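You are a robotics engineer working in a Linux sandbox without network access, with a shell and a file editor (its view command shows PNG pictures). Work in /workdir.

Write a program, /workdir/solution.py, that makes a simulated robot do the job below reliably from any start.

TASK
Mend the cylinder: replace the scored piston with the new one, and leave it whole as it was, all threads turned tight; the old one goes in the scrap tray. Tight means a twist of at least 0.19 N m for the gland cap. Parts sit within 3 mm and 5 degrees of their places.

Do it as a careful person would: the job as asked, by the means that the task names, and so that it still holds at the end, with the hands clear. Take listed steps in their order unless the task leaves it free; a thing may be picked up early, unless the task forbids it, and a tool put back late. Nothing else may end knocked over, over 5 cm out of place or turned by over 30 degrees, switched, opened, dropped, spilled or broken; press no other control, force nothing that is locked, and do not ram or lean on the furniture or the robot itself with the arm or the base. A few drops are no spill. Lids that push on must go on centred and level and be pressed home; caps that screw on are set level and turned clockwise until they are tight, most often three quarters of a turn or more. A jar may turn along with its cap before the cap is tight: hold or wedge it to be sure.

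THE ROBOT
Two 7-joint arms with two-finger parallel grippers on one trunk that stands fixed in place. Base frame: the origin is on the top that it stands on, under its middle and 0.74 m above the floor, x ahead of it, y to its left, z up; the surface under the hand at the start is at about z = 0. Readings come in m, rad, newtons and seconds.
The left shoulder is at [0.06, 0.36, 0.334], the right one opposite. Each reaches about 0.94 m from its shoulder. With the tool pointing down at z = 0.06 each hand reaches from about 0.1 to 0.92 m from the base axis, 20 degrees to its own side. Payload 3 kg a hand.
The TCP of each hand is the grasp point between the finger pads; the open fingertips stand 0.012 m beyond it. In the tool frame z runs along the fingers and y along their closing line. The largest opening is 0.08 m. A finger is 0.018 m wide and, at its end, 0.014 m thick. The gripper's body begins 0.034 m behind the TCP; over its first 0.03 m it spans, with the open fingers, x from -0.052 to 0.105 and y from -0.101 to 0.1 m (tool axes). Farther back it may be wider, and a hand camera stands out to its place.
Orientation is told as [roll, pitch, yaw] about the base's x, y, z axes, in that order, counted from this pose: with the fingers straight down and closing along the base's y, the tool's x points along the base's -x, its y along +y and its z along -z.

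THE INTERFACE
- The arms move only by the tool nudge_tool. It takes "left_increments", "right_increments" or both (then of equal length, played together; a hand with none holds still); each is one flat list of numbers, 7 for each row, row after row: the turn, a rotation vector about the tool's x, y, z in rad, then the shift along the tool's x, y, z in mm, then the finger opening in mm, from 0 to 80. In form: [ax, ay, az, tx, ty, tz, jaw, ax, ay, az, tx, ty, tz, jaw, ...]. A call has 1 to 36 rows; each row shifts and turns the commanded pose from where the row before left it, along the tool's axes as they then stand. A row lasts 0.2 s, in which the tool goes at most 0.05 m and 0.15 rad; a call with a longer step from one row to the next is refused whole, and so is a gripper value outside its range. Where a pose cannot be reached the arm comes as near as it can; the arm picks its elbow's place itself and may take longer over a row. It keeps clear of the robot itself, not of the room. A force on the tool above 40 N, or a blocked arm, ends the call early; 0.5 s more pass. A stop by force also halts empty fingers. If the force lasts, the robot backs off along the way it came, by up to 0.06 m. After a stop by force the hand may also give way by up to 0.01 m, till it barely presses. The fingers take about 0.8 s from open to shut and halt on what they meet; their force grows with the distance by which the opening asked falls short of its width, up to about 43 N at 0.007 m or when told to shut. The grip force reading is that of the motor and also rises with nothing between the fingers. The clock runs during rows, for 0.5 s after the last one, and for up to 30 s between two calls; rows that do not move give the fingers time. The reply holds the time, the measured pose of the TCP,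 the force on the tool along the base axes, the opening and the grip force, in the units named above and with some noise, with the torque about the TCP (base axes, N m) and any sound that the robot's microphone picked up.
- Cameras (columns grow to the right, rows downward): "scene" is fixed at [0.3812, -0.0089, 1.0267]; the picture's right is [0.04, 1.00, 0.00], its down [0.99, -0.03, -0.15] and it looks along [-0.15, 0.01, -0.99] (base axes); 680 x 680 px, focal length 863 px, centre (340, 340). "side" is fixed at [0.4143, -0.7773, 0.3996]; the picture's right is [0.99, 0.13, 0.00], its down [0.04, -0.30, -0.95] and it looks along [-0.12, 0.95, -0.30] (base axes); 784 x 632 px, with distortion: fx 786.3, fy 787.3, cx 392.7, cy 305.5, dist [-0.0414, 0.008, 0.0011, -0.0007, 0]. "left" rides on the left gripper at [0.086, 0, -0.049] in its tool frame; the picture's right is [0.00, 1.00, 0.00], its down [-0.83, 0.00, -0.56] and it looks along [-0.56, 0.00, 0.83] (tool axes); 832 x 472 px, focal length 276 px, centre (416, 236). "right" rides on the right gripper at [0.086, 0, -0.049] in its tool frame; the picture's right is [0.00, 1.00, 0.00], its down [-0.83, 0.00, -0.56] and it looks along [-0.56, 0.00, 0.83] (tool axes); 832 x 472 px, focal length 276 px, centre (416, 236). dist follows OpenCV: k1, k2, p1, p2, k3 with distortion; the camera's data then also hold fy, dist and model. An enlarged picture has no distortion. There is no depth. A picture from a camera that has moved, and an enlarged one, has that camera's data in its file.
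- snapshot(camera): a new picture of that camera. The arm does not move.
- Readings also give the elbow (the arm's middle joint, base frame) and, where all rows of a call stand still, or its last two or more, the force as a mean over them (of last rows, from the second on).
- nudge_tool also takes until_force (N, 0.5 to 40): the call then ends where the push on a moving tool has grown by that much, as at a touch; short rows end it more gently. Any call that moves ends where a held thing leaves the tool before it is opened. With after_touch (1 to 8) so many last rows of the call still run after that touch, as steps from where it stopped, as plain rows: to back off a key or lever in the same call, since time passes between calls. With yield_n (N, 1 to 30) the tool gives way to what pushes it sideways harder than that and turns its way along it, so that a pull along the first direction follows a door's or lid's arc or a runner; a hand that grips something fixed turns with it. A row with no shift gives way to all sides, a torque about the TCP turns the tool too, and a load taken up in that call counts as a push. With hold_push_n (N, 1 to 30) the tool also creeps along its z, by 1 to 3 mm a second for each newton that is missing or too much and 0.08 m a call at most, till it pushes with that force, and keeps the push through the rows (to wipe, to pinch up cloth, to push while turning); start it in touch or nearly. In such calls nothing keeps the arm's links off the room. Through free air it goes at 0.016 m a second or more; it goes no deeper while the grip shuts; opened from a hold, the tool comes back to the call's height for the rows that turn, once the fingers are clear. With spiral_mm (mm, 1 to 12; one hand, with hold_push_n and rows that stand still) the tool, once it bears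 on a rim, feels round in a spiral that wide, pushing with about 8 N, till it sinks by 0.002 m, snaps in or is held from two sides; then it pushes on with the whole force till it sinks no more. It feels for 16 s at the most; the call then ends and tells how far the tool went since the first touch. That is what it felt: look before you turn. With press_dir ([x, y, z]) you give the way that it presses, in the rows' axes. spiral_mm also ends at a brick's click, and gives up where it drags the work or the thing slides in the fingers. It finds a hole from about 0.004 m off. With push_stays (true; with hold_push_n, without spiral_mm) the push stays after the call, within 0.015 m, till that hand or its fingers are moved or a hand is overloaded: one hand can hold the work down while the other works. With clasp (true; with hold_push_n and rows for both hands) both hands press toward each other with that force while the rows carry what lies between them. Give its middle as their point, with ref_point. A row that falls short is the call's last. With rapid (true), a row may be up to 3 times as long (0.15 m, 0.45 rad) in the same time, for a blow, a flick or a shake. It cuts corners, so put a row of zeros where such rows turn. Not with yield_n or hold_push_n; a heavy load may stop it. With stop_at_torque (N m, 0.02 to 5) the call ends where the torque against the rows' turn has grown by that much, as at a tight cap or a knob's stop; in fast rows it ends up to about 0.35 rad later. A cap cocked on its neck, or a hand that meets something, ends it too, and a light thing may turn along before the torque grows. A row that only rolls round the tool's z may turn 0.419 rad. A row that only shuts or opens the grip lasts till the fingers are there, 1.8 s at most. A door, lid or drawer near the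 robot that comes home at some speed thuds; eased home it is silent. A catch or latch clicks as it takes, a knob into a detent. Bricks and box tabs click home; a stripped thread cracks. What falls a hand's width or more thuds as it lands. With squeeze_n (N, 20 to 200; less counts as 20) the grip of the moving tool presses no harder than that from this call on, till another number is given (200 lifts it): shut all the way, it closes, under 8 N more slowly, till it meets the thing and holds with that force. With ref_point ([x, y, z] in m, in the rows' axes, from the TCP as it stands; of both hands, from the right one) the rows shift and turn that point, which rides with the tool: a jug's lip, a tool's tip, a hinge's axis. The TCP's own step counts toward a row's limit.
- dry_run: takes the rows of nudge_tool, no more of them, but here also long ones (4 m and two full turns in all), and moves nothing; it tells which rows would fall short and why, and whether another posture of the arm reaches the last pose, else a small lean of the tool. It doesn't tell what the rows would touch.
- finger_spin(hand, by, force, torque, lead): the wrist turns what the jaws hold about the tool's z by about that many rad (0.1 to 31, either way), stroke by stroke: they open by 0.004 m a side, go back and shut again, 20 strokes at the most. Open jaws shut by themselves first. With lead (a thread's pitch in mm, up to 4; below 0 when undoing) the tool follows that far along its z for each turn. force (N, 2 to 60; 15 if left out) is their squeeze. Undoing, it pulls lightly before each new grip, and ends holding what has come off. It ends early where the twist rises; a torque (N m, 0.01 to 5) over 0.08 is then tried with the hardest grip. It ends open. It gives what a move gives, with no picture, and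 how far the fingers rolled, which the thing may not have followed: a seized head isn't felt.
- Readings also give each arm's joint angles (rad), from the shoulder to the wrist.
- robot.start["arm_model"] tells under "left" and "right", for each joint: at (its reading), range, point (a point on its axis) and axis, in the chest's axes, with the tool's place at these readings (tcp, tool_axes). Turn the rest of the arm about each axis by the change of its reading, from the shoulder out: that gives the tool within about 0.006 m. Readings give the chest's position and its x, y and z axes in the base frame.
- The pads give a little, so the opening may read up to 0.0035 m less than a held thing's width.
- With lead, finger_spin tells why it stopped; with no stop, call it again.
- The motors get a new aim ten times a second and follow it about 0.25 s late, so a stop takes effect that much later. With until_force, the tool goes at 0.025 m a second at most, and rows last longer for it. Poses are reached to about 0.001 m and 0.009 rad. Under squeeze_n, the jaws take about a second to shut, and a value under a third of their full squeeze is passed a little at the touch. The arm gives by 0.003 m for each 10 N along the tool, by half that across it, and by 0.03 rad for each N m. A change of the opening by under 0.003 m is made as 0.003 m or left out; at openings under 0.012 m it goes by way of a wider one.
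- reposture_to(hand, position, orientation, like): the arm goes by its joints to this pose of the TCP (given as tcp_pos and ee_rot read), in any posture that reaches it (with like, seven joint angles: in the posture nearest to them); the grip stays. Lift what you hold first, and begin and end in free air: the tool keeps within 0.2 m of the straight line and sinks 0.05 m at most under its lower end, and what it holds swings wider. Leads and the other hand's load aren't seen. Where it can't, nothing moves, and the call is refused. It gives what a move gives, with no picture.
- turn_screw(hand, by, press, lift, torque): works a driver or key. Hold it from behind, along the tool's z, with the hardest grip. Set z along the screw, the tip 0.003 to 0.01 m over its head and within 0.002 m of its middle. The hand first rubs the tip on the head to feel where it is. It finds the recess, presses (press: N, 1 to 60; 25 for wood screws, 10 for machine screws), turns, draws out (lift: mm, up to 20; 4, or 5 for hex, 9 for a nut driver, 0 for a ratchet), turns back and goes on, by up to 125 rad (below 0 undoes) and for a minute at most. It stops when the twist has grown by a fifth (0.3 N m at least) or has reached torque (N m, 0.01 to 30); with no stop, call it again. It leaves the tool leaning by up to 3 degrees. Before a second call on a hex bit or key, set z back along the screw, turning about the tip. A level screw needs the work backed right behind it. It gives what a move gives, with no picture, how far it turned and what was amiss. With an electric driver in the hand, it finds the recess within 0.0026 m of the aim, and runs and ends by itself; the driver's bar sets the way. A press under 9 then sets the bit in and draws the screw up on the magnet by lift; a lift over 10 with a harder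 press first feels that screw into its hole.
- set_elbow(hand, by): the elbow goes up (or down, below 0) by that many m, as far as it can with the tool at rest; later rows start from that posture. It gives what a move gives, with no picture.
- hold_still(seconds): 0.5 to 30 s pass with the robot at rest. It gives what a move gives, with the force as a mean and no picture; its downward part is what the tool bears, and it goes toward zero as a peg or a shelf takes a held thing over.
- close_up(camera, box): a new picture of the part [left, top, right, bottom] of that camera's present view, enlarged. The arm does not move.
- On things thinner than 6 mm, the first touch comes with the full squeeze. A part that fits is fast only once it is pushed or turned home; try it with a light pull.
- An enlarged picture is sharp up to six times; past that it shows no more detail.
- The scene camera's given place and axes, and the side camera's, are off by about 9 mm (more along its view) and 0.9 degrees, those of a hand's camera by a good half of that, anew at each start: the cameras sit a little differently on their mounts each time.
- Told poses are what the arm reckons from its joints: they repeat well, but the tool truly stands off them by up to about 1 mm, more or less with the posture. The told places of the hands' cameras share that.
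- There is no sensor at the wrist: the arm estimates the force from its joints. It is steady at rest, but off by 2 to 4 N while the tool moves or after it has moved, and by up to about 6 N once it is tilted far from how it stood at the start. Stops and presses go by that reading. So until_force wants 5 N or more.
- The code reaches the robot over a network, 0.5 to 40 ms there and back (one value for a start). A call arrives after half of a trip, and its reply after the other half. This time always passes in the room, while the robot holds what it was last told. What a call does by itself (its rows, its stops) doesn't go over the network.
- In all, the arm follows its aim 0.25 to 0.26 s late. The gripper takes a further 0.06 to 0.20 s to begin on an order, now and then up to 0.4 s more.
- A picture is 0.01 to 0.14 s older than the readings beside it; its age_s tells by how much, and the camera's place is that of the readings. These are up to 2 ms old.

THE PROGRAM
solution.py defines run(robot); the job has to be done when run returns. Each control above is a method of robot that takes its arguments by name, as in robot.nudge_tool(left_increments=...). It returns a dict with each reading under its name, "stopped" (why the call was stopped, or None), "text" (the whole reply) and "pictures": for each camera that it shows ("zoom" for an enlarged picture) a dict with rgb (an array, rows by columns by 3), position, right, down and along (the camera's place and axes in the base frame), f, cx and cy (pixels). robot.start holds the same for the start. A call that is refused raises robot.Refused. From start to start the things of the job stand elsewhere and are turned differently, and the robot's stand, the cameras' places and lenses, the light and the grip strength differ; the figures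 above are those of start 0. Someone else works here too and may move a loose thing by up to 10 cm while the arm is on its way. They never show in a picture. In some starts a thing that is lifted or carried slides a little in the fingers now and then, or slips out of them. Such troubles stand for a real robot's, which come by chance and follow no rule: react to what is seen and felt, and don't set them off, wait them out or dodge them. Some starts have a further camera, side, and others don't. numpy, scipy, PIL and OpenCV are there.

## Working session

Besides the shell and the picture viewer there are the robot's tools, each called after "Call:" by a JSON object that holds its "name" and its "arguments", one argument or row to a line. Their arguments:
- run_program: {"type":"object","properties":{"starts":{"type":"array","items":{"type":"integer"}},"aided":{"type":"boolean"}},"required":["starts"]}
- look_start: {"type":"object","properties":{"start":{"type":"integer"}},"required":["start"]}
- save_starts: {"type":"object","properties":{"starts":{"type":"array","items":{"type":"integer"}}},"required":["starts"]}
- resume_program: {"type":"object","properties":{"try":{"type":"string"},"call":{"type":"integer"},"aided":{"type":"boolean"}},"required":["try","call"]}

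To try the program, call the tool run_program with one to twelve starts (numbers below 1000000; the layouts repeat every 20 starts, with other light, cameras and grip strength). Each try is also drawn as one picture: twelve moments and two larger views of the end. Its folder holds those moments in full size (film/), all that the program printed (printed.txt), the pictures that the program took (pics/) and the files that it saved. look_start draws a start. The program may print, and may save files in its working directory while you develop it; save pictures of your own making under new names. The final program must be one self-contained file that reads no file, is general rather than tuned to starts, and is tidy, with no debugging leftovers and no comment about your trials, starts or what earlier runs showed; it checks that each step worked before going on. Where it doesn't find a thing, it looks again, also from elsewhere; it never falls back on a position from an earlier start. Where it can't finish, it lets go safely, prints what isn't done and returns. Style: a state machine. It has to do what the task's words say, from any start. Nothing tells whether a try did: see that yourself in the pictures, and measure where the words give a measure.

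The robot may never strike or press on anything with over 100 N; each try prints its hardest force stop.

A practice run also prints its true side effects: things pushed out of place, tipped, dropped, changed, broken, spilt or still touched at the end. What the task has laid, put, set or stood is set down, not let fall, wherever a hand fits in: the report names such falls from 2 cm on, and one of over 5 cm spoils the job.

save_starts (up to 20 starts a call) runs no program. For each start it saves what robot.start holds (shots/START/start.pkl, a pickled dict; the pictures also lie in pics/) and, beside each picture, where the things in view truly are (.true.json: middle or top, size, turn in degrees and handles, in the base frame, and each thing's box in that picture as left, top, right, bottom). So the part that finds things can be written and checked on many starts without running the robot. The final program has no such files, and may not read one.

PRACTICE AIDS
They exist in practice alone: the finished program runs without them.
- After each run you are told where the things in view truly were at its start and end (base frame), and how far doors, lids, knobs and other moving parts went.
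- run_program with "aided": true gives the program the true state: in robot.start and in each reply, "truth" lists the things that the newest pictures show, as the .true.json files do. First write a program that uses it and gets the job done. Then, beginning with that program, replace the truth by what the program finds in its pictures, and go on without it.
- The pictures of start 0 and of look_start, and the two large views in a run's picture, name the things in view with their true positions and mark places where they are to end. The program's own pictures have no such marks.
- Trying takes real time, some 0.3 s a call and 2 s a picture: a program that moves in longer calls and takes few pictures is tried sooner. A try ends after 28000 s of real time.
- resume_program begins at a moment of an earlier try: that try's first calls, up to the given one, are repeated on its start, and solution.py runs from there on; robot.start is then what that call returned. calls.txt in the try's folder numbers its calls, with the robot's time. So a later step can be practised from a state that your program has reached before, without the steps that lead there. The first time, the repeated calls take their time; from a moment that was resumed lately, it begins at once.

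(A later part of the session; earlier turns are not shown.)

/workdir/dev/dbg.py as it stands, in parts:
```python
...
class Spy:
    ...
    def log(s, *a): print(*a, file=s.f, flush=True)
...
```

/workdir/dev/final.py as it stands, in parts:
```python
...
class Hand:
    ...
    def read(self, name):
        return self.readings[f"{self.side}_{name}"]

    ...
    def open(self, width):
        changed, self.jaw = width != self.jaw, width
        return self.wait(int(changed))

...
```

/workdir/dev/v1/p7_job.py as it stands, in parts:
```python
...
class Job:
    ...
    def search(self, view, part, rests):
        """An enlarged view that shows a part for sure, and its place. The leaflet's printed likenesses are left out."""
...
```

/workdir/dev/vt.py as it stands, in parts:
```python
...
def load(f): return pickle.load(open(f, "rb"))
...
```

```bash
cd /workdir && grep -v "dry_run\|close_up\|snapshot" runs/014_start4/log.txt | sed -n '60,260p' | cut -c1-260
```

```text
    fit_level new piston foot [ 0.175  -0.2556  0.    ] axis [0. 0. 1.] tilt 0 score 0.85 centre [ 0.175  -0.2556  0.047 ]
    fit_level gland cap foot [ 0.3823 -0.242   0.    ] axis [0. 0. 1.] tilt 0 score 0.95 centre [ 0.3823 -0.242   0.014 ]
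== take wanted new piston cpu 5.6
    choose  cost 0.78 pos [ 0.175  -0.2556  0.08  ] yaw -2.36 pitch -0.18 grip (0.08, 0.014) then None 
90 l   t 96.8 [0.1749, -0.2556, 0.1318] [0.002, -0.184, -2.36] F [0.5, -1.0, 2.0] Tz 0.08 op 0.0798 0.1 q7 -0.958  
    fit_level new piston foot [ 0.1734 -0.2545  0.    ] axis [0. 0. 1.] tilt 0 score 0.65 centre [ 0.1734 -0.2545  0.047 ]
93 l   t 97.9 [0.1736, -0.2545, 0.1318] [0.002, -0.184, -2.358] F [0.8, -2.2, 2.3] Tz 0.01 op 0.0798 0.1 q7 -0.956  
94 l   t 99.3 [0.1736, -0.2545, 0.1318] [-0.003, -0.178, -2.358] F [2.0, -0.9, 0.4] Tz 0.02 op 0.0301 0.1 q7 -0.953  
95 l  {'until_force': 7.0} t 102.0 [0.1732, -0.2551, 0.0801] [-0.005, -0.178, -2.356] F [0.3, -1.9, 1.0] Tz 0.01 op 0.0301 0.0 q7 -0.932  
96 l  {'squeeze_n': 200} t 103.1 [0.173, -0.255, 0.0801] [0.0, -0.181, -2.358] F [0.5, -1.0, 2.9] Tz 0.07 op 0.0136 33.0 q7 -0.932  
97 l   t 105.3 [0.1731, -0.2544, 0.2073] [0.0, -0.181, -2.358] F [0.8, -1.9, -3.4] Tz 0.13 op 0.0136 32.9 q7 -0.976  
   XXX Trouble('the arm fell short')
== recover wanted new piston cpu 6.0
98 l   t 106.0 [0.1732, -0.2544, 0.2071] [0.0, -0.181, -2.358] F [0.8, -1.9, -3.5] Tz 0.12 op 0.0136 33.4 q7 -0.976  
99 l   t 106.8 [0.1732, -0.2543, 0.2071] [0.0, -0.181, -2.358] F [0.8, -2.0, -3.5] Tz 0.11 op 0.0136 33.0 q7 -0.976  
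   XXX Trouble('the arm fell short')
== recover wanted new piston cpu 6.0
100 l   t 107.5 [0.1732, -0.2544, 0.2071] [0.0, -0.181, -2.358] F [0.9, -1.9, -3.4] Tz 0.09 op 0.0136 33.3 q7 -0.976  
101 l   t 108.4 [0.1732, -0.2544, 0.2072] [0.0, -0.181, -2.358] F [1.0, -1.7, -2.0] Tz 0.11 op 0.0259 0.0 q7 -0.976  ['heard: thud']
   !!! new piston world [ 0.174 -0.253  0.174] -> [ 0.174 -0.254  0.047] rel [ 0.007 -0.     0.032] -> [0.03  0.    0.157] tilt 0 yaw -81.0
== assess wanted new piston cpu 6.0
102 l   t 113.6 [0.2997, -0.0298, 0.3607] [0.003, 0.178, 0.002] F [-0.6, -1.9, -0.6] Tz 0.08 op 0.0798 0.1 q7 0.843  
    cap_on_cylinder  foot [ 0.2825 -0.1129  0.0865] axis [0. 0. 1.] tilt 0 score 0.05 
    fit_level new piston foot [ 0.1751 -0.2561  0.    ] axis [0. 0. 1.] tilt 0 score 0.86 centre [ 0.1751 -0.2561  0.047 ]
    fit_level gland cap foot [ 0.3822 -0.2423  0.    ] axis [0. 0. 1.] tilt 0 score 0.95 centre [ 0.3822 -0.2423  0.014 ]
== take wanted new piston cpu 6.6
    choose  cost 0.81 pos [ 0.1751 -0.2561  0.08  ] yaw -2.75 pitch -0.18 grip (0.08, 0.014) then None 
135 l   t 121.1 [0.1744, -0.2567, 0.1319] [0.0, -0.175, -2.749] F [0.9, -1.0, 1.1] Tz 0.07 op 0.0798 0.1 q7 -1.243  
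    fit_level new piston foot [ 0.1735 -0.254   0.    ] axis [0. 0. 1.] tilt 0 score 0.66 centre [ 0.1735 -0.254   0.047 ]
138 l   t 122.2 [0.1736, -0.2549, 0.132] [0.0, -0.175, -2.748] F [1.8, -1.8, -0.4] Tz -0.01 op 0.0798 0.1 q7 -1.241  
    fit_level new piston foot [ 0.1733 -0.254   0.    ] axis [0. 0. 1.] tilt 0 score 0.66 centre [ 0.1733 -0.254   0.047 ]
141 l   t 123.4 [0.1734, -0.2538, 0.1321] [0.0, -0.176, -2.748] F [1.8, -2.6, 0.2] Tz -0.01 op 0.0798 0.1 q7 -1.243  
142 l   t 124.7 [0.173, -0.2539, 0.1319] [-0.003, -0.184, -2.747] F [0.0, -1.1, 0.1] Tz 0.12 op 0.0304 0.1 q7 -1.248  
143 l  {'until_force': 7.0} t 127.5 [0.1735, -0.2536, 0.08] [-0.003, -0.184, -2.747] F [0.1, -2.5, 1.7] Tz 0.14 op 0.0304 0.0 q7 -1.223  
144 l  {'squeeze_n': 200} t 128.4 [0.1734, -0.2536, 0.0801] [-0.003, -0.184, -2.747] F [-0.1, -2.7, 1.6] Tz 0.11 op 0.0136 32.9 q7 -1.223  
145 l   t 129.6 [0.1743, -0.2537, 0.146] [0.002, -0.181, -2.747] F [0.6, -1.9, -1.6] Tz -0.02 op 0.0 23.3 q7 -1.251 stopped in row 4 (left hand): the held thing left the tool; the commanded pose is now the measured one 
   XXX Trouble('stopped in row 4 (left hand): the held thing left the tool; the commanded pose is now the measured one')
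== recover wanted new piston cpu 7.2
146 l   t 130.3 [0.1744, -0.2536, 0.1459] [0.0, -0.181, -2.747] F [1.2, -1.3, -1.0] Tz 0.06 op 0.0 23.9 q7 -1.253  
147 l   t 131.1 [0.1744, -0.2538, 0.1484] [0.0, -0.181, -2.749] F [0.1, -0.9, -0.3] Tz 0.01 op 0.0 23.7 q7 -1.253  
== assess wanted new piston cpu 7.2
148 l   t 137.2 [0.2996, -0.0298, 0.3599] [0.002, 0.176, 0.0] F [-0.2, -1.9, 0.2] Tz 0.04 op 0.0801 0.1 q7 0.803  
    cap_on_cylinder  foot [ 0.2817 -0.1109  0.0924] axis [0. 0. 1.] tilt 0 score 0.05 
    fit_level new piston foot [ 0.1759 -0.2568  0.    ] axis [0. 0. 1.] tilt 0 score 0.85 centre [ 0.1759 -0.2568  0.047 ]
    fit_level gland cap foot [ 0.382 -0.242  0.   ] axis [0. 0. 1.] tilt 0 score 0.95 centre [ 0.382 -0.242  0.014]
== take wanted new piston cpu 8.0
    choose  cost 0.78 pos [ 0.1759 -0.2568  0.08  ] yaw -2.36 pitch -0.18 grip (0.08, 0.014) then None 
179 l   t 143.9 [0.1756, -0.2567, 0.132] [0.0, -0.18, -2.358] F [0.7, -1.4, 1.3] Tz 0.07 op 0.0801 0.1 q7 -0.831  
    fit_level new piston foot [ 0.1748 -0.2556  0.    ] axis [0. 0. 1.] tilt 0 score 0.66 centre [ 0.1748 -0.2556  0.047 ]
182 l   t 145.1 [0.1745, -0.2557, 0.132] [0.0, -0.18, -2.358] F [1.7, -0.6, 1.7] Tz 0.08 op 0.0801 0.0 q7 -0.829  
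183 l   t 146.4 [0.1744, -0.2557, 0.132] [0.0, -0.18, -2.358] F [1.7, -0.7, 1.8] Tz 0.09 op 0.0304 0.0 q7 -0.829  
184 l  {'until_force': 7.0} t 149.2 [0.1753, -0.2553, 0.0803] [0.0, -0.18, -2.358] F [1.1, -1.4, 1.7] Tz 0.05 op 0.0304 0.0 q7 -0.798  
185 l  {'squeeze_n': 200} t 150.3 [0.1753, -0.2554, 0.0803] [0.0, -0.18, -2.358] F [1.2, -1.3, 1.7] Tz 0.06 op 0.0136 33.3 q7 -0.798  
186 l   t 151.4 [0.1751, -0.2545, 0.1382] [0.002, -0.18, -2.356] F [0.3, -1.1, -1.0] Tz 0.0 op 0.0 24.1 q7 -0.831 stopped in row 4 (left hand): the held thing left the tool; the commanded pose is now the measured one 
   XXX Trouble('stopped in row 4 (left hand): the held thing left the tool; the commanded pose is now the measured one')
== recover wanted new piston cpu 8.5
187 l   t 152.2 [0.1751, -0.2546, 0.1383] [0.0, -0.18, -2.358] F [0.5, -1.1, -0.9] Tz 0.02 op 0.0 24.0 q7 -0.833  
188 l   t 152.9 [0.1746, -0.2543, 0.1483] [0.0, -0.18, -2.358] F [-0.3, -2.4, 0.0] Tz 0.01 op 0.0 23.5 q7 -0.838  
== assess wanted new piston cpu 8.5
189 l   t 158.5 [0.2997, -0.0297, 0.3598] [0.0, 0.183, -0.002] F [-1.3, -1.6, -1.2] Tz 0.11 op 0.0801 0.0 q7 0.794  
    cap_on_cylinder  foot [ 0.2821 -0.1111  0.092 ] axis [0. 0. 1.] tilt 0 score 0.05 
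    fit_level new piston foot [ 0.1758 -0.2563  0.    ] axis [0. 0. 1.] tilt 0 score 0.85 centre [ 0.1758 -0.2563  0.047 ]
    fit_level gland cap foot [ 0.3822 -0.2419  0.    ] axis [0. 0. 1.] tilt 0 score 0.95 centre [ 0.3822 -0.2419  0.014 ]
== take wanted new piston cpu 9.3
    choose  cost 0.78 pos [ 0.1758 -0.2563  0.08  ] yaw -2.36 pitch -0.18 grip (0.08, 0.014) then None 
220 l   t 165.2 [0.1761, -0.256, 0.1321] [0.004, -0.177, -2.358] F [-1.0, -0.8, 1.6] Tz 0.14 op 0.0801 0.2 q7 -0.82  
    fit_level new piston foot [ 0.1745 -0.2546  0.    ] axis [0. 0. 1.] tilt 0 score 0.67 centre [ 0.1745 -0.2546  0.047 ]
223 l   t 166.3 [0.1749, -0.2546, 0.1321] [0.004, -0.177, -2.356] F [0.6, -1.5, 1.3] Tz 0.04 op 0.0801 0.1 q7 -0.817  
    fit_level new piston foot [ 0.1744 -0.2547  0.    ] axis [0. 0. 1.] tilt 0 score 0.66 centre [ 0.1744 -0.2547  0.047 ]
226 l   t 167.5 [0.175, -0.2547, 0.1321] [0.004, -0.177, -2.356] F [0.6, -1.4, 1.4] Tz 0.06 op 0.0801 0.2 q7 -0.817  
227 l   t 168.9 [0.1749, -0.2547, 0.132] [-0.002, -0.18, -2.356] F [0.9, -3.2, 1.7] Tz -0.01 op 0.0297 0.1 q7 -0.824  
228 l  {'until_force': 7.0} t 171.6 [0.1743, -0.2553, 0.0797] [-0.002, -0.18, -2.356] F [1.0, 0.0, 1.9] Tz 0.1 op 0.0297 0.1 q7 -0.791  
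229 l  {'squeeze_n': 200} t 172.7 [0.1743, -0.2553, 0.0796] [0.0, -0.18, -2.356] F [0.8, 0.0, 2.3] Tz 0.09 op 0.0136 33.2 q7 -0.791  
230 l   t 173.9 [0.1743, -0.2548, 0.1456] [0.0, -0.182, -2.356] F [1.1, -1.3, 0.1] Tz 0.08 op 0.0 25.7 q7 -0.829 stopped in row 4 (left hand): the held thing left the tool; the commanded pose is now the measured one 
   XXX Trouble('stopped in row 4 (left hand): the held thing left the tool; the commanded pose is now the measured one')
== recover wanted new piston cpu 9.9
231 l   t 174.7 [0.1745, -0.2546, 0.1452] [-0.002, -0.18, -2.356] F [-0.7, -0.6, 0.6] Tz 0.1 op 0.0 26.0 q7 -0.831  
232 l   t 175.4 [0.1744, -0.2547, 0.1483] [-0.002, -0.18, -2.356] F [-0.2, -1.4, -1.4] Tz 0.14 op 0.0 25.8 q7 -0.833  
== assess wanted new piston cpu 9.9
233 l   t 180.8 [0.2999, -0.03, 0.3603] [-0.001, 0.178, 0.003] F [0.8, -2.4, -0.6] Tz -0.07 op 0.0801 0.1 q7 0.798  
    cap_on_cylinder  foot [ 0.2823 -0.1114  0.0917] axis [0. 0. 1.] tilt 0 score 0.05 
    fit_level new piston foot [ 0.1769 -0.2569  0.    ] axis [0. 0. 1.] tilt 0 score 0.86 centre [ 0.1769 -0.2569  0.047 ]
    fit_level gland cap foot [ 0.3823 -0.2421 -0.    ] axis [0. 0. 1.] tilt 0 score 0.95 centre [ 0.3823 -0.2421  0.014 ]
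== take wanted new piston cpu 10.9
    choose  cost 0.78 pos [ 0.1769 -0.2569  0.08  ] yaw -2.36 pitch -0.18 grip (0.08, 0.014) then None 
267 l   t 187.8 [0.1762, -0.2568, 0.1324] [0.002, -0.183, -2.358] F [0.0, -1.7, 1.8] Tz 0.02 op 0.0801 0.1 q7 -0.822  
    fit_level new piston foot [ 0.1753 -0.2553  0.    ] axis [0. 0. 1.] tilt 0 score 0.66 centre [ 0.1753 -0.2553  0.047 ]
270 l   t 188.9 [0.1751, -0.2554, 0.1322] [0.002, -0.183, -2.356] F [0.1, -0.3, -0.6] Tz 0.02 op 0.0801 0.1 q7 -0.82  
    fit_level new piston foot [ 0.1753 -0.2554  0.    ] axis [0. 0. 1.] tilt 0 score 0.66 centre [ 0.1753 -0.2554  0.047 ]
273 l   t 190.1 [0.1751, -0.2554, 0.1322] [0.002, -0.183, -2.356] F [0.2, -0.3, -0.6] Tz 0.01 op 0.0801 0.0 q7 -0.82  
274 l   t 191.4 [0.1751, -0.2554, 0.1322] [0.002, -0.183, -2.356] F [0.1, -0.3, -0.6] Tz 0.02 op 0.0297 0.1 q7 -0.82  
275 l  {'until_force': 7.0} t 194.2 [0.1755, -0.2549, 0.0799] [0.002, -0.183, -2.356] F [0.8, -1.0, 2.2] Tz 0.06 op 0.0297 0.0 q7 -0.789  
276 l  {'squeeze_n': 200} t 195.3 [0.1754, -0.2547, 0.0799] [-0.002, -0.178, -2.356] F [1.4, -1.9, 1.7] Tz 0.0 op 0.0136 32.6 q7 -0.787  
277 l   t 197.5 [0.1757, -0.2547, 0.2149] [-0.002, -0.18, -2.356] F [0.0, -0.6, -2.2] Tz 0.08 op 0.0136 32.9 q7 -0.874  
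== insert wanted new piston cpu 11.5
    choose  cost 0.14 pos [ 0.2851 -0.1002  0.106 ] yaw -2.36 pitch -0.18 grip (0.08, 0.014) then None 
279 l   t 199.7 [0.2849, -0.1001, 0.2148] [-0.002, -0.18, -2.356] F [-0.8, -1.9, -0.9] Tz 0.01 op 0.0136 32.5 q7 -1.422  
280 l  {'until_force': 8} t 205.1 [0.2852, -0.0999, 0.1057] [-0.004, -0.18, -2.354] F [-0.1, -2.7, 1.5] Tz 0.02 op 0.0136 32.9 q7 -1.23 stopped in row 24 (left hand): TOUCH 
281 l   t 207.0 [0.2854, -0.0994, 0.1489] [-0.004, -0.181, -2.354] F [1.1, -1.6, 0.0] Tz -0.09 op 0.0297 0.0 q7 -1.3  
== assess wanted new piston cpu 11.5
282 l   t 212.1 [0.3006, -0.0293, 0.3595] [-0.002, 0.182, 0.002] F [0.5, -2.9, 1.2] Tz 0.01 op 0.0801 0.0 q7 0.723  
    cap_on_cylinder  foot [ 0.2729 -0.0949  0.0845] axis [0. 0. 1.] tilt 0 score 0.04 
    fit_level gland cap foot [ 0.382  -0.2416  0.    ] axis [0. 0. 1.] tilt 0 score 0.95 centre [ 0.382  -0.2416  0.014 ]
== take wanted gland cap cpu 12.4
    choose  cost 0.00 pos [ 0.382  -0.2416  0.015 ] yaw 0.00 pitch 0.00 grip (0.015, 0.054) then None 
287 l   t 216.1 [0.3824, -0.2417, 0.0676] [0.003, 0.002, 0.001] F [1.5, -1.5, 0.5] Tz 0.01 op 0.0801 0.1 q7 1.415  
   !!! gland cap world [ 0.381 -0.241  0.013] -> [ 0.315 -0.222  0.013] rel [-0.141 -0.211  0.327] -> [0.067 0.02  0.055] tilt 0 yaw -24.0
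    fit_level gland cap foot [ 0.3816 -0.2417  0.    ] axis [0. 0. 1.] tilt 0 score 0.03 centre [ 0.3816 -0.2417  0.014 ]
   XXX Trouble('the gland cap is not where it was')
== recover wanted gland cap cpu 12.8
290 l   t 217.2 [0.3826, -0.2417, 0.0678] [0.003, 0.002, 0.001] F [1.4, -1.3, 0.4] Tz 0.02 op 0.0801 0.1 q7 1.415  
291 l   t 218.8 [0.3825, -0.2416, 0.1471] [0.002, 0.0, 0.001] F [0.3, -1.1, -0.8] Tz 0.02 op 0.0801 0.1 q7 1.386  
== assess wanted gland cap cpu 12.8
292 l   t 221.3 [0.2995, -0.0297, 0.3589] [-0.005, 0.172, 0.0] F [1.9, -2.0, -1.2] Tz 0.05 op 0.0801 0.1 q7 0.703  
    cap_on_cylinder  foot [ 0.3064 -0.1515  0.1357] axis [0. 0. 1.] tilt 0 score 0.17 
    fit_level gland cap foot [ 0.316  -0.2232  0.    ] axis [0. 0. 1.] tilt 0 score 0.94 centre [ 0.316  -0.2232  0.014 ]
== take wanted gland cap cpu 13.6
    choose  cost 0.63 pos [ 0.316  -0.2232  0.015 ] yaw -4.32 pitch 0.00 grip (0.015, 0.054) then None 
297 l   t 230.1 [0.316, -0.2235, 0.0667] [-0.003, 0.002, 1.964] F [0.3, -3.3, 2.5] Tz 0.05 op 0.0801 0.0 q7 -2.655  
298 l   t 230.8 [0.3156, -0.2234, 0.0665] [-0.003, 0.002, 1.966] F [0.5, -4.3, 2.1] Tz 0.04 op 0.0801 0.0 q7 -2.653  
    fit_level gland cap foot [ 0.3152 -0.2221  0.    ] axis [0. 0. 1.] tilt 0 score 0.96 centre [ 0.3152 -0.2221  0.014 ]
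301 l   t 232.2 [0.3157, -0.2225, 0.0668] [-0.003, 0.003, 1.966] F [0.4, -4.1, 1.3] Tz 0.04 op 0.0801 0.0 q7 -2.653  
302 l   t 233.1 [0.3157, -0.2225, 0.0667] [-0.003, 0.002, 1.966] F [0.4, -4.1, 1.2] Tz 0.04 op 0.07 0.1 q7 -2.653  
303 l  {'until_force': 7.0} t 235.8 [0.3149, -0.2224, 0.0148] [-0.003, 0.002, 1.966] F [1.0, -2.6, 0.7] Tz 0.08 op 0.07 0.1 q7 -2.623  
304 l  {'squeeze_n': 200} t 237.5 [0.3149, -0.2225, 0.0149] [-0.002, 0.002, 1.964] F [1.2, -2.2, 1.1] Tz 0.09 op 0.0542 32.7 q7 -2.623  
305 l   t 239.6 [0.3153, -0.222, 0.1509] [-0.002, 0.002, 1.966] F [-0.5, -2.2, 0.5] Tz -0.02 op 0.0542 33.2 q7 -2.714  
== seat wanted gland cap cpu 14.0
    choose  cost 1.20 pos [ 0.2851 -0.1002  0.0935] yaw -4.32 pitch 0.00 grip (0.015, 0.054) then None 
307 l   t 241.4 [0.2855, -0.1004, 0.1491] [0.004, 0.002, 1.964] F [1.2, -2.9, -0.8] Tz -0.03 op 0.0542 33.1 q7 -2.751  
308 l  {'until_force': 8} t 244.6 [0.2852, -0.1004, 0.0935] [0.002, 0.002, 1.964] F [1.6, -2.1, 0.2] Tz 0.09 op 0.0542 32.8 q7 -2.646 stopped in row 13 (left hand): TOUCH 
309 l   t 246.6 [0.2846, -0.1, 0.1463] [0.002, 0.002, 1.964] F [1.0, -1.7, 0.1] Tz -0.06 op 0.0703 0.0 q7 -2.744  
== tighten wanted gland cap cpu 14.0
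310 l   t 248.5 [0.2848, -0.0998, 0.1472] [0.001, 0.002, 2.145] F [1.6, -1.3, -1.3] Tz -0.01 op 0.0801 0.0 q7 -2.587  
    cap_on_cylinder  foot [ 0.2849 -0.1004  0.0783] axis [0. 0. 1.] tilt 0 score 0.94 
313 l   t 252.7 [0.2846, -0.1005, 0.1472] [-0.002, -0.002, 0.229] F [2.0, -1.6, 1.2] Tz 0.04 op 0.07 0.1 q7 1.454  
314 l  {'until_force': 7.0} t 255.5 [0.285, -0.1004, 0.0946] [0.0, -0.002, 0.227] F [-0.1, -1.8, 2.3] Tz 0.08 op 0.07 0.1 q7 1.524  
315 l  {'squeeze_n': 24} t 257.5 [0.2849, -0.0998, 0.0941] [0.002, -0.002, 0.227] F [-0.5, 2.8, 3.0] Tz 0.05 op 0.0539 19.4 q7 1.524  
316 l  {'stop_at_torque': 0.3} t 260.6 [0.2849, -0.0999, 0.0928] [0.0, -0.002, 1.415] F [-0.5, 3.3, 3.7] Tz 0.07 op 0.0539 19.6 q7 -3.046  
317 l   t 264.4 [0.2854, -0.1001, 0.0926] [-0.002, 0.003, 0.236] F [1.1, -1.4, -0.2] Tz 0.1 op 0.0648 0.0 q7 1.52  
318 l  {'squeeze_n': 24} t 266.2 [0.2849, -0.0998, 0.0927] [0.002, 0.004, 0.228] F [0.8, 0.8, 1.7] Tz 0.04 op 0.0539 20.0 q7 1.515  
319 l  {'stop_at_torque': 0.3} t 269.4 [0.2849, -0.0998, 0.0916] [0.0, 0.001, 1.414] F [-1.6, 1.8, 0.7] Tz 0.11 op 0.0539 19.5 q7 -3.047  
320 l   t 273.4 [0.2853, -0.1009, 0.0924] [-0.004, 0.003, 0.234] F [0.9, -1.2, -1.5] Tz 0.0 op 0.0648 0.2 q7 1.52  
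321 l  {'squeeze_n': 24} t 274.7 [0.2845, -0.0998, 0.0919] [0.0, 0.004, 0.228] F [0.2, 0.5, 0.0] Tz 0.14 op 0.0539 22.1 q7 1.515  
322 l  {'stop_at_torque': 0.3} t 277.8 [0.2848, -0.1, 0.0908] [0.0, 0.002, 1.419] F [-0.1, -2.0, 0.2] Tz 0.01 op 0.0539 22.3 q7 -3.042  
323 l   t 281.4 [0.2848, -0.1, 0.0903] [-0.002, 0.0, 0.239] F [1.9, -1.3, -0.9] Tz 0.13 op 0.0648 0.0 q7 1.522  
324 l  {'squeeze_n': 24} t 283.2 [0.2848, -0.0997, 0.0903] [0.0, 0.002, 0.23] F [0.1, 2.0, 1.5] Tz 0.08 op 0.0536 19.7 q7 1.515  
325 l  {'stop_at_torque': 0.3} t 284.1 [0.2849, -0.0998, 0.0901] [0.0, 0.002, -0.445] F [0.5, 1.0, 0.2] Tz 0.08 op 0.0536 20.2 q7 0.923  
326 l  {'stop_at_torque': 0.3} t 290.7 [0.2851, -0.0997, 0.0894] [-0.002, 0.003, 3.004] F [-0.3, -1.7, 1.5] Tz -0.25 op 0.0536 19.8 q7 -1.585 stopped in row 30 (left hand): the torque grew by the amount asked; the commanded pose is now the measured one 
327 l   t 292.3 [0.2851, -0.0997, 0.0894] [-0.002, 0.003, 2.943] F [0.7, 0.2, 1.0] Tz 0.41 op 0.0536 19.7 q7 -1.639  
328 l   t 293.8 [0.2851, -0.0997, 0.0894] [-0.002, 0.004, 2.934] F [2.0, -1.0, 1.5] Tz 0.1 op 0.0648 0.0 q7 -1.646  
    twist_borne  0.30999999999999994 
329 l   t 294.9 [0.2848, -0.0992, 0.1466] [-0.002, 0.004, 2.934] F [0.2, -2.1, -1.7] Tz 0.03 op 0.0648 0.0 q7 -1.751  
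    cap_on_cylinder  foot [ 0.2847 -0.1006  0.0738] axis [0. 0. 1.] tilt 0 score 0.93 
== assess wanted gland cap cpu 14.9
332 l   t 301.5 [0.299, -0.0302, 0.3607] [0.0, 0.18, 0.014] F [0.6, -1.6, -0.7] Tz 0.05 op 0.0648 0.1 q7 1.138  
    cap_on_cylinder  foot [ 0.2864 -0.1019  0.0714] axis [0. 0. 1.] tilt 0 score 0.91 
```

View /workdir/runs/014_start4/film.png

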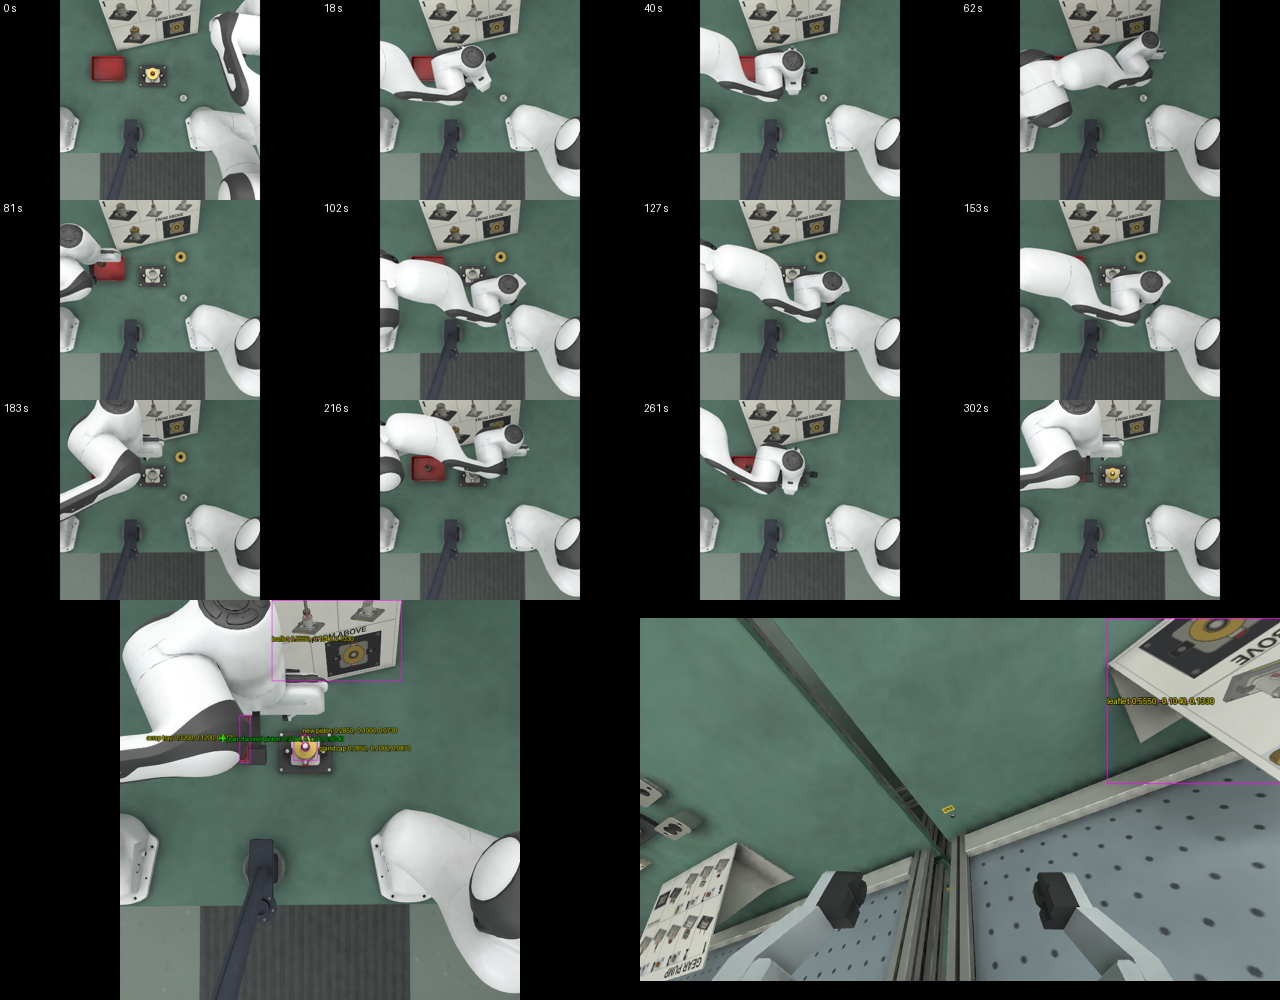

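```bash
cd /workdir && cat > dev/tight.py <<'EOF'
import sys, glob, pickle, re
for d in sys.argv[1:]:
    fs = sorted(glob.glob(d + "/v*_tighten.pkl"))
    out = []
    for f in fs[1::2]:
        for t in pickle.load(open(f, "rb"))["truth"] or []:
            if t["name"] == "gland cap": out.append((t["yaw"], t["centre"][2]))
    print(d, out)
    L = open(d + "/log.txt").read().split("\n")
    for i, l in enumerate(L):
        if "twist_borne" in l:
            for m in L[i-3:i]:
                g = re.search(r"\] \[\S+ \S+ (\S+)\] F .* Tz (\S+) op (\S+) (\S+)", m)
                print("     ", m[:28], g and g.groups(), "STOP" if "torque grew" in m else "")
EOF
python3 dev/tight.py runs/014_start*; grep -h "until_force" runs/014_start*/log.txt | grep TOUCH | cut -c1-150 | head -30; grep -n -B4 -A12 XXX runs/014_start1/log.txt | cut -c1-240
```

```text
runs/014_start0 [(-22.0, 0.092), (-16.0, 0.087)]
      108 l  {'stop_at_torque': 0. ('-2.611', '-0.2', '0.0543', '21.3') STOP
      109 l   t 174.3 [0.2862, 0.0 ('-2.671', '0.42', '0.0543', '21.3') 
      110 l   t 175.9 [0.2862, 0.0 ('-2.679', '0.08', '0.0653', '0.0') 
runs/014_start1 [(-23.0, 0.092), (-21.0, 0.087)]
      138 l  {'stop_at_torque': 0. ('-2.561', '-0.2', '0.054', '24.4') STOP
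      139 l   t 197.8 [0.3349, -0. ('-2.621', '0.4', '0.054', '24.5') 
      140 l   t 199.4 [0.3349, -0. ('-2.63', '0.05', '0.0651', '0.1') 
runs/014_start2 [(-137.0, 0.092), (-138.0, 0.087)]
      108 l  {'stop_at_torque': 0. ('-2.431', '-0.17', '0.0543', '20.7') STOP
      109 l   t 183.1 [0.2843, 0.0 ('-2.501', '0.07', '0.0543', '21.0') 
      110 l   t 184.8 [0.2843, 0.0 ('-2.51', '-0.11', '0.0653', '0.0') 
      113 l  {'stop_at_torque': 0. ('0.466', '-0.38', '0.054', '21.1') STOP
      114 l   t 192.4 [0.2859, 0.0 ('0.41', '0.52', '0.0543', '21.3') 
      115 l   t 193.9 [0.2857, 0.0 ('0.393', '-0.12', '0.0653', '0.0') 
runs/014_start3 [(-56.0, 0.092), (-54.0, 0.087)]
      113 l  {'stop_at_torque': 0. ('-0.059', '0.05', '0.0535', '19.4') STOP
      114 l   t 163.3 [0.3355, -0. ('-0.143', '0.03', '0.0532', '19.3') 
      115 l   t 164.8 [0.3355, -0. ('-0.143', '0.02', '0.0652', '0.0') 
      128 l  {'stop_at_torque': 0. ('-1.743', '-0.28', '0.0543', '19.7') STOP
      129 l   t 204.4 [0.3355, -0. ('-1.805', '0.34', '0.0543', '19.4') 
      130 l   t 205.9 [0.3355, -0. ('-1.813', '0.03', '0.0652', '0.2') 
runs/014_start4 [(-24.0, 0.092), (-25.0, 0.087)]
      326 l  {'stop_at_torque': 0. ('3.004', '-0.25', '0.0536', '19.8') STOP
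      327 l   t 292.3 [0.2851, -0. ('2.943', '0.41', '0.0536', '19.7') 
      328 l   t 293.8 [0.2851, -0. ('2.934', '0.1', '0.0648', '0.0') 
runs/014_start8 [(-99.0, 0.092), (-100.0, 0.087)]
      111 l  {'stop_at_torque': 0. ('-2.489', '-0.17', '0.0536', '21.6') STOP
      112 l   t 179.4 [0.2837, 0.0 ('-2.557', '0.31', '0.0536', '22.0') 
      113 l   t 180.9 [0.2837, 0.0 ('-2.566', '0.08', '0.0654', '0.0') 
      116 l  {'stop_at_torque': 0. ('0.738', '-0.08', '0.054', '21.0') STOP
      117 l   t 187.3 [0.2858, 0.0 ('0.677', '0.56', '0.054', '21.4') 
      118 l   t 188.8 [0.2858, 0.0 ('0.66', '0.06', '0.065', '0.1') 
35 l  {'until_force': 6} t 57.9 [0.42, -0.08, 0.0154] [-0.002, -0.002, 0.396] F [-0.7, -0.6, 1.2] Tz 0.06 op 0.0544 43.1 q7 1.134 stopped in row 11 (l
52 l  {'until_force': 6} t 80.1 [0.3393, 0.222, 0.0844] [0.002, -0.002, 0.0] F [-0.3, -0.4, -0.8] Tz -0.08 op 0.014 42.8 q7 0.543 stopped in row 11 (l
73 l  {'until_force': 8} t 105.5 [0.2847, 0.0, 0.1063] [0.002, -0.002, 0.0] F [-0.2, 0.4, 1.5] Tz 0.12 op 0.014 42.8 q7 0.997 stopped in row 24 (left 
90 l  {'until_force': 8} t 127.5 [0.2846, 0.0001, 0.0938] [0.002, 0.003, 0.394] F [-0.5, 1.0, 1.5] Tz 0.04 op 0.0544 42.9 q7 1.367 stopped in row 13 (
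41 l  {'until_force': 6} t 63.1 [0.1798, 0.04, 0.0162] [0.0, -0.004, 0.396] F [0.1, 0.0, 1.7] Tz 0.01 op 0.0544 27.3 q7 1.587 stopped in row 11 (left 
76 l  {'until_force': 6} t 101.0 [0.3731, 0.2234, 0.0845] [-0.005, -0.003, -0.003] F [0.4, 1.0, -0.8] Tz 0.05 op 0.0141 27.0 q7 0.347 stopped in row 1
103 l  {'until_force': 8} t 129.7 [0.3358, 0.0, 0.1066] [-0.002, 0.0, 0.002] F [0.0, -0.5, 2.8] Tz 0.06 op 0.0141 27.2 q7 0.785 stopped in row 24 (lef
120 l  {'until_force': 8} t 152.4 [0.3342, -0.0001, 0.0939] [0.002, 0.002, 0.0] F [-0.1, -0.8, 2.0] Tz -0.01 op 0.0544 27.2 q7 0.752 stopped in row 13
38 l  {'until_force': 6} t 68.0 [0.3406, -0.1594, 0.0152] [0.004, -0.002, -0.387] F [1.4, 0.2, 0.6] Tz 0.06 op 0.0543 20.9 q7 0.653 stopped in row 11 
55 l  {'until_force': 6} t 89.7 [0.3386, 0.1926, 0.0836] [-0.002, 0.003, 0.002] F [1.4, -0.4, 0.2] Tz 0.05 op 0.014 21.0 q7 0.539 stopped in row 11 (l
73 l  {'until_force': 8} t 114.0 [0.2858, 0.0012, 0.1061] [-0.005, 0.002, 0.002] F [1.1, -1.5, 0.5] Tz 0.04 op 0.0138 20.3 q7 0.993 stopped in row 24 
90 l  {'until_force': 8} t 136.0 [0.2853, 0.0005, 0.0939] [0.0, -0.002, -0.395] F [0.9, -0.5, 1.3] Tz -0.05 op 0.0543 21.5 q7 0.609 stopped in row 13 
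53 l  {'until_force': 6} t 81.5 [0.1804, -0.0406, 0.0183] [0.002, -0.002, -0.395] F [-2.0, -2.4, 0.7] Tz -0.09 op 0.0532 31.2 q7 0.976 stopped in row 
70 l  {'until_force': 6} t 103.1 [0.3723, 0.1739, 0.0834] [-0.003, 0.002, 0.0] F [-1.8, -0.1, -0.2] Tz 0.07 op 0.014 33.1 q7 0.469 stopped in row 11 (
88 l  {'until_force': 8} t 127.6 [0.3352, -0.0505, 0.1057] [0.002, 0.002, 0.002] F [-0.5, -1.8, 2.0] Tz -0.07 op 0.0137 32.7 q7 0.962 stopped in row 2
105 l  {'until_force': 8} t 149.9 [0.3347, -0.0499, 0.0936] [0.0, 0.002, -0.393] F [-0.2, 0.6, 3.0] Tz 0.06 op 0.0532 33.1 q7 0.599 stopped in row 13 
40 l  {'until_force': 6} t 61.8 [0.3803, -0.2406, 0.0156] [-0.002, 0.0, 0.002] F [-0.7, -1.0, 2.3] Tz 0.08 op 0.0542 32.7 q7 1.016 stopped in row 11 (
57 l  {'until_force': 6} t 84.5 [0.3233, 0.1213, 0.0839] [0.002, -0.004, -0.002] F [2.9, -0.2, -0.2] Tz 0.06 op 0.014 32.7 q7 0.705 stopped in row 11 
280 l  {'until_force': 8} t 205.1 [0.2852, -0.0999, 0.1057] [-0.004, -0.18, -2.354] F [-0.1, -2.7, 1.5] Tz 0.02 op 0.0136 32.9 q7 -1.23 stopped in row
308 l  {'until_force': 8} t 244.6 [0.2852, -0.1004, 0.0935] [0.002, 0.002, 1.964] F [1.6, -2.1, 0.2] Tz 0.09 op 0.0542 32.8 q7 -2.646 stopped in row 1
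38 l  {'until_force': 6} t 66.4 [0.1804, -0.0407, 0.0155] [0.002, -0.002, 0.394] F [1.5, 1.0, -1.5] Tz 0.12 op 0.0536 43.7 q7 1.775 stopped in row 11 
55 l  {'until_force': 6} t 87.4 [0.3404, 0.2428, 0.0842] [0.002, 0.0, 0.004] F [-2.1, 0.2, -0.1] Tz 0.15 op 0.0141 43.7 q7 0.492 stopped in row 11 (le
73 l  {'until_force': 8} t 111.3 [0.2855, 0.0505, 0.1058] [0.0, 0.0, -0.002] F [-0.2, 0.3, -0.9] Tz 0.16 op 0.0141 43.9 q7 0.937 stopped in row 24 (le
93 l  {'until_force': 8} t 134.0 [0.2855, 0.0505, 0.0944] [0.0, 0.004, 0.391] F [-1.2, 1.0, -0.4] Tz -0.08 op 0.0536 43.6 q7 1.318 stopped in row 13 (
80-53 l   t 74.6 [0.3343, 0.0002, 0.1583] [0.0, 0.0, 0.003] F [-1.0, 0.0, 1.1] Tz 0.15 op 0.0303 0.0 q7 0.915  
81-54 l  {'until_force': 7.0} t 77.4 [0.335, -0.0003, 0.106] [0.0, 0.0, 0.003] F [-0.4, 0.8, 1.3] Tz 0.04 op 0.0303 0.1 q7 0.838  
82-55 l  {'squeeze_n': 200} t 78.3 [0.335, -0.0003, 0.106] [-0.002, 0.0, 0.003] F [-0.5, 0.8, 1.5] Tz 0.04 op 0.0141 27.1 q7 0.838  
83-56 l   t 79.5 [0.3345, 0.0001, 0.1711] [-0.002, -0.002, 0.003] F [0.2, -0.1, -0.9] Tz 0.03 op 0.0 19.1 q7 0.925 stopped in row 5 (left hand): the held thing left the tool; the commanded pose is now the measured one 
84:   XXX Trouble('stopped in row 5 (left hand): the held thing left the tool; the commanded pose is now the measured one')
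85-== recover wanted scored piston cpu 6.9
86-57 l   t 80.3 [0.3346, 0.0001, 0.1711] [0.0, 0.0, 0.003] F [0.3, -0.2, -1.1] Tz 0.03 op 0.0 18.3 q7 0.923  
87-== assess wanted scored piston cpu 6.9
88-58 l   t 83.0 [0.2995, -0.0292, 0.3603] [0.002, 0.18, 0.002] F [-0.5, 1.0, -0.7] Tz -0.02 op 0.0799 0.0 q7 0.949  
89-59 snapshot {'camera': 'left'}
90-60 close_up {'camera': 'left', 'box': [392, 172, 480, 260]}
91-    cap_on_cylinder  foot [0.3367 0.0009 0.0782] axis [0. 0. 1.] tilt 0 score 0.05 
92-61 close_up {'camera': 'left', 'box': [285, 67, 439, 221]}
93-    fit_level new piston foot [ 0.2565 -0.0977  0.    ] axis [0. 0. 1.] tilt 0 score 0.50 centre [ 0.2565 -0.0977  0.047 ]
94-    fit_fallen new piston foot [ 0.2577 -0.0992  0.0349] axis [ 0.13 -0.12 -0.98] tilt 170 score 0.06 centre [ 0.2638 -0.1051 -0.0113]
95-62 close_up {'camera': 'left', 'box': [374, 111, 524, 261]}
96-    fit_level new piston foot [0.3243 0.0208 0.    ] axis [0. 0. 1.] tilt 0 score 0.31 centre [0.3243 0.0208 0.047 ]
```

```bash
cd /workdir && sed -n '95,150p' runs/014_start4/calls.txt | grep -v dry_run | cut -c1-200; ls runs/014_start4 runs/014_start4/film | head -80
```

```text
95 102.0 s nudge_tool
96 103.1 s nudge_tool
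97 105.3 s nudge_tool
98 106.0 s nudge_tool
99 106.8 s nudge_tool
100 107.5 s nudge_tool
101 108.4 s nudge_tool
102 113.6 s nudge_tool
103 113.6 s snapshot
104 113.7 s close_up
105 114.1 s close_up
106 114.2 s close_up
135 121.1 s nudge_tool
136 121.1 s snapshot
137 121.2 s close_up
138 122.2 s nudge_tool
139 122.2 s snapshot
140 122.3 s close_up
141 123.4 s nudge_tool
142 124.7 s nudge_tool
143 127.5 s nudge_tool
144 128.4 s nudge_tool
145 129.6 s nudge_tool
146 130.3 s nudge_tool
147 131.1 s nudge_tool
148 137.2 s nudge_tool
149 137.2 s snapshot
150 137.3 s close_up
runs/014_start4:
calls.txt
film
film.png
log.txt
pics
printed.txt
solution.py
v003_assess.pkl
v004_assess.pkl
v005_assess.pkl
v008_assess.pkl
v009_assess.pkl
v010_assess.pkl
v013_measure.pkl
v014_measure.pkl
v016_measure.pkl
v017_measure.pkl
v019_unscrew.pkl
v020_unscrew.pkl
v038_put_down.pkl
v043_assess.pkl
v044_assess.pkl
v045_assess.pkl
v046_assess.pkl
v055_scrap.pkl
v060_assess.pkl
v061_assess.pkl
v062_assess.pkl
v063_assess.pkl
v091_take.pkl
v092_take.pkl
v103_assess.pkl
v104_assess.pkl
v105_assess.pkl
v106_assess.pkl
v136_take.pkl
v137_take.pkl
v139_take.pkl
v140_take.pkl
v149_assess.pkl
v150_assess.pkl
v151_assess.pkl
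v152_assess.pkl
v180_take.pkl
v181_take.pkl
v190_assess.pkl
v191_assess.pkl
v192_assess.pkl
v193_assess.pkl
v221_take.pkl
v222_take.pkl
v224_take.pkl
v225_take.pkl
v234_assess.pkl
v235_assess.pkl
v236_assess.pkl
v237_assess.pkl
v268_take.pkl
v269_take.pkl
v271_take.pkl
v272_take.pkl
v283_assess.pkl
v284_assess.pkl
v285_assess.pkl
v288_take.pkl
v289_take.pkl
v293_assess.pkl
v294_assess.pkl
v295_assess.pkl
v299_take.pkl
v300_take.pkl
v311_tighten.pkl
v312_tighten.pkl
v330_tighten.pkl
v331_tighten.pkl
v333_assess.pkl
v334_assess.pkl

runs/014_start4/film:
```

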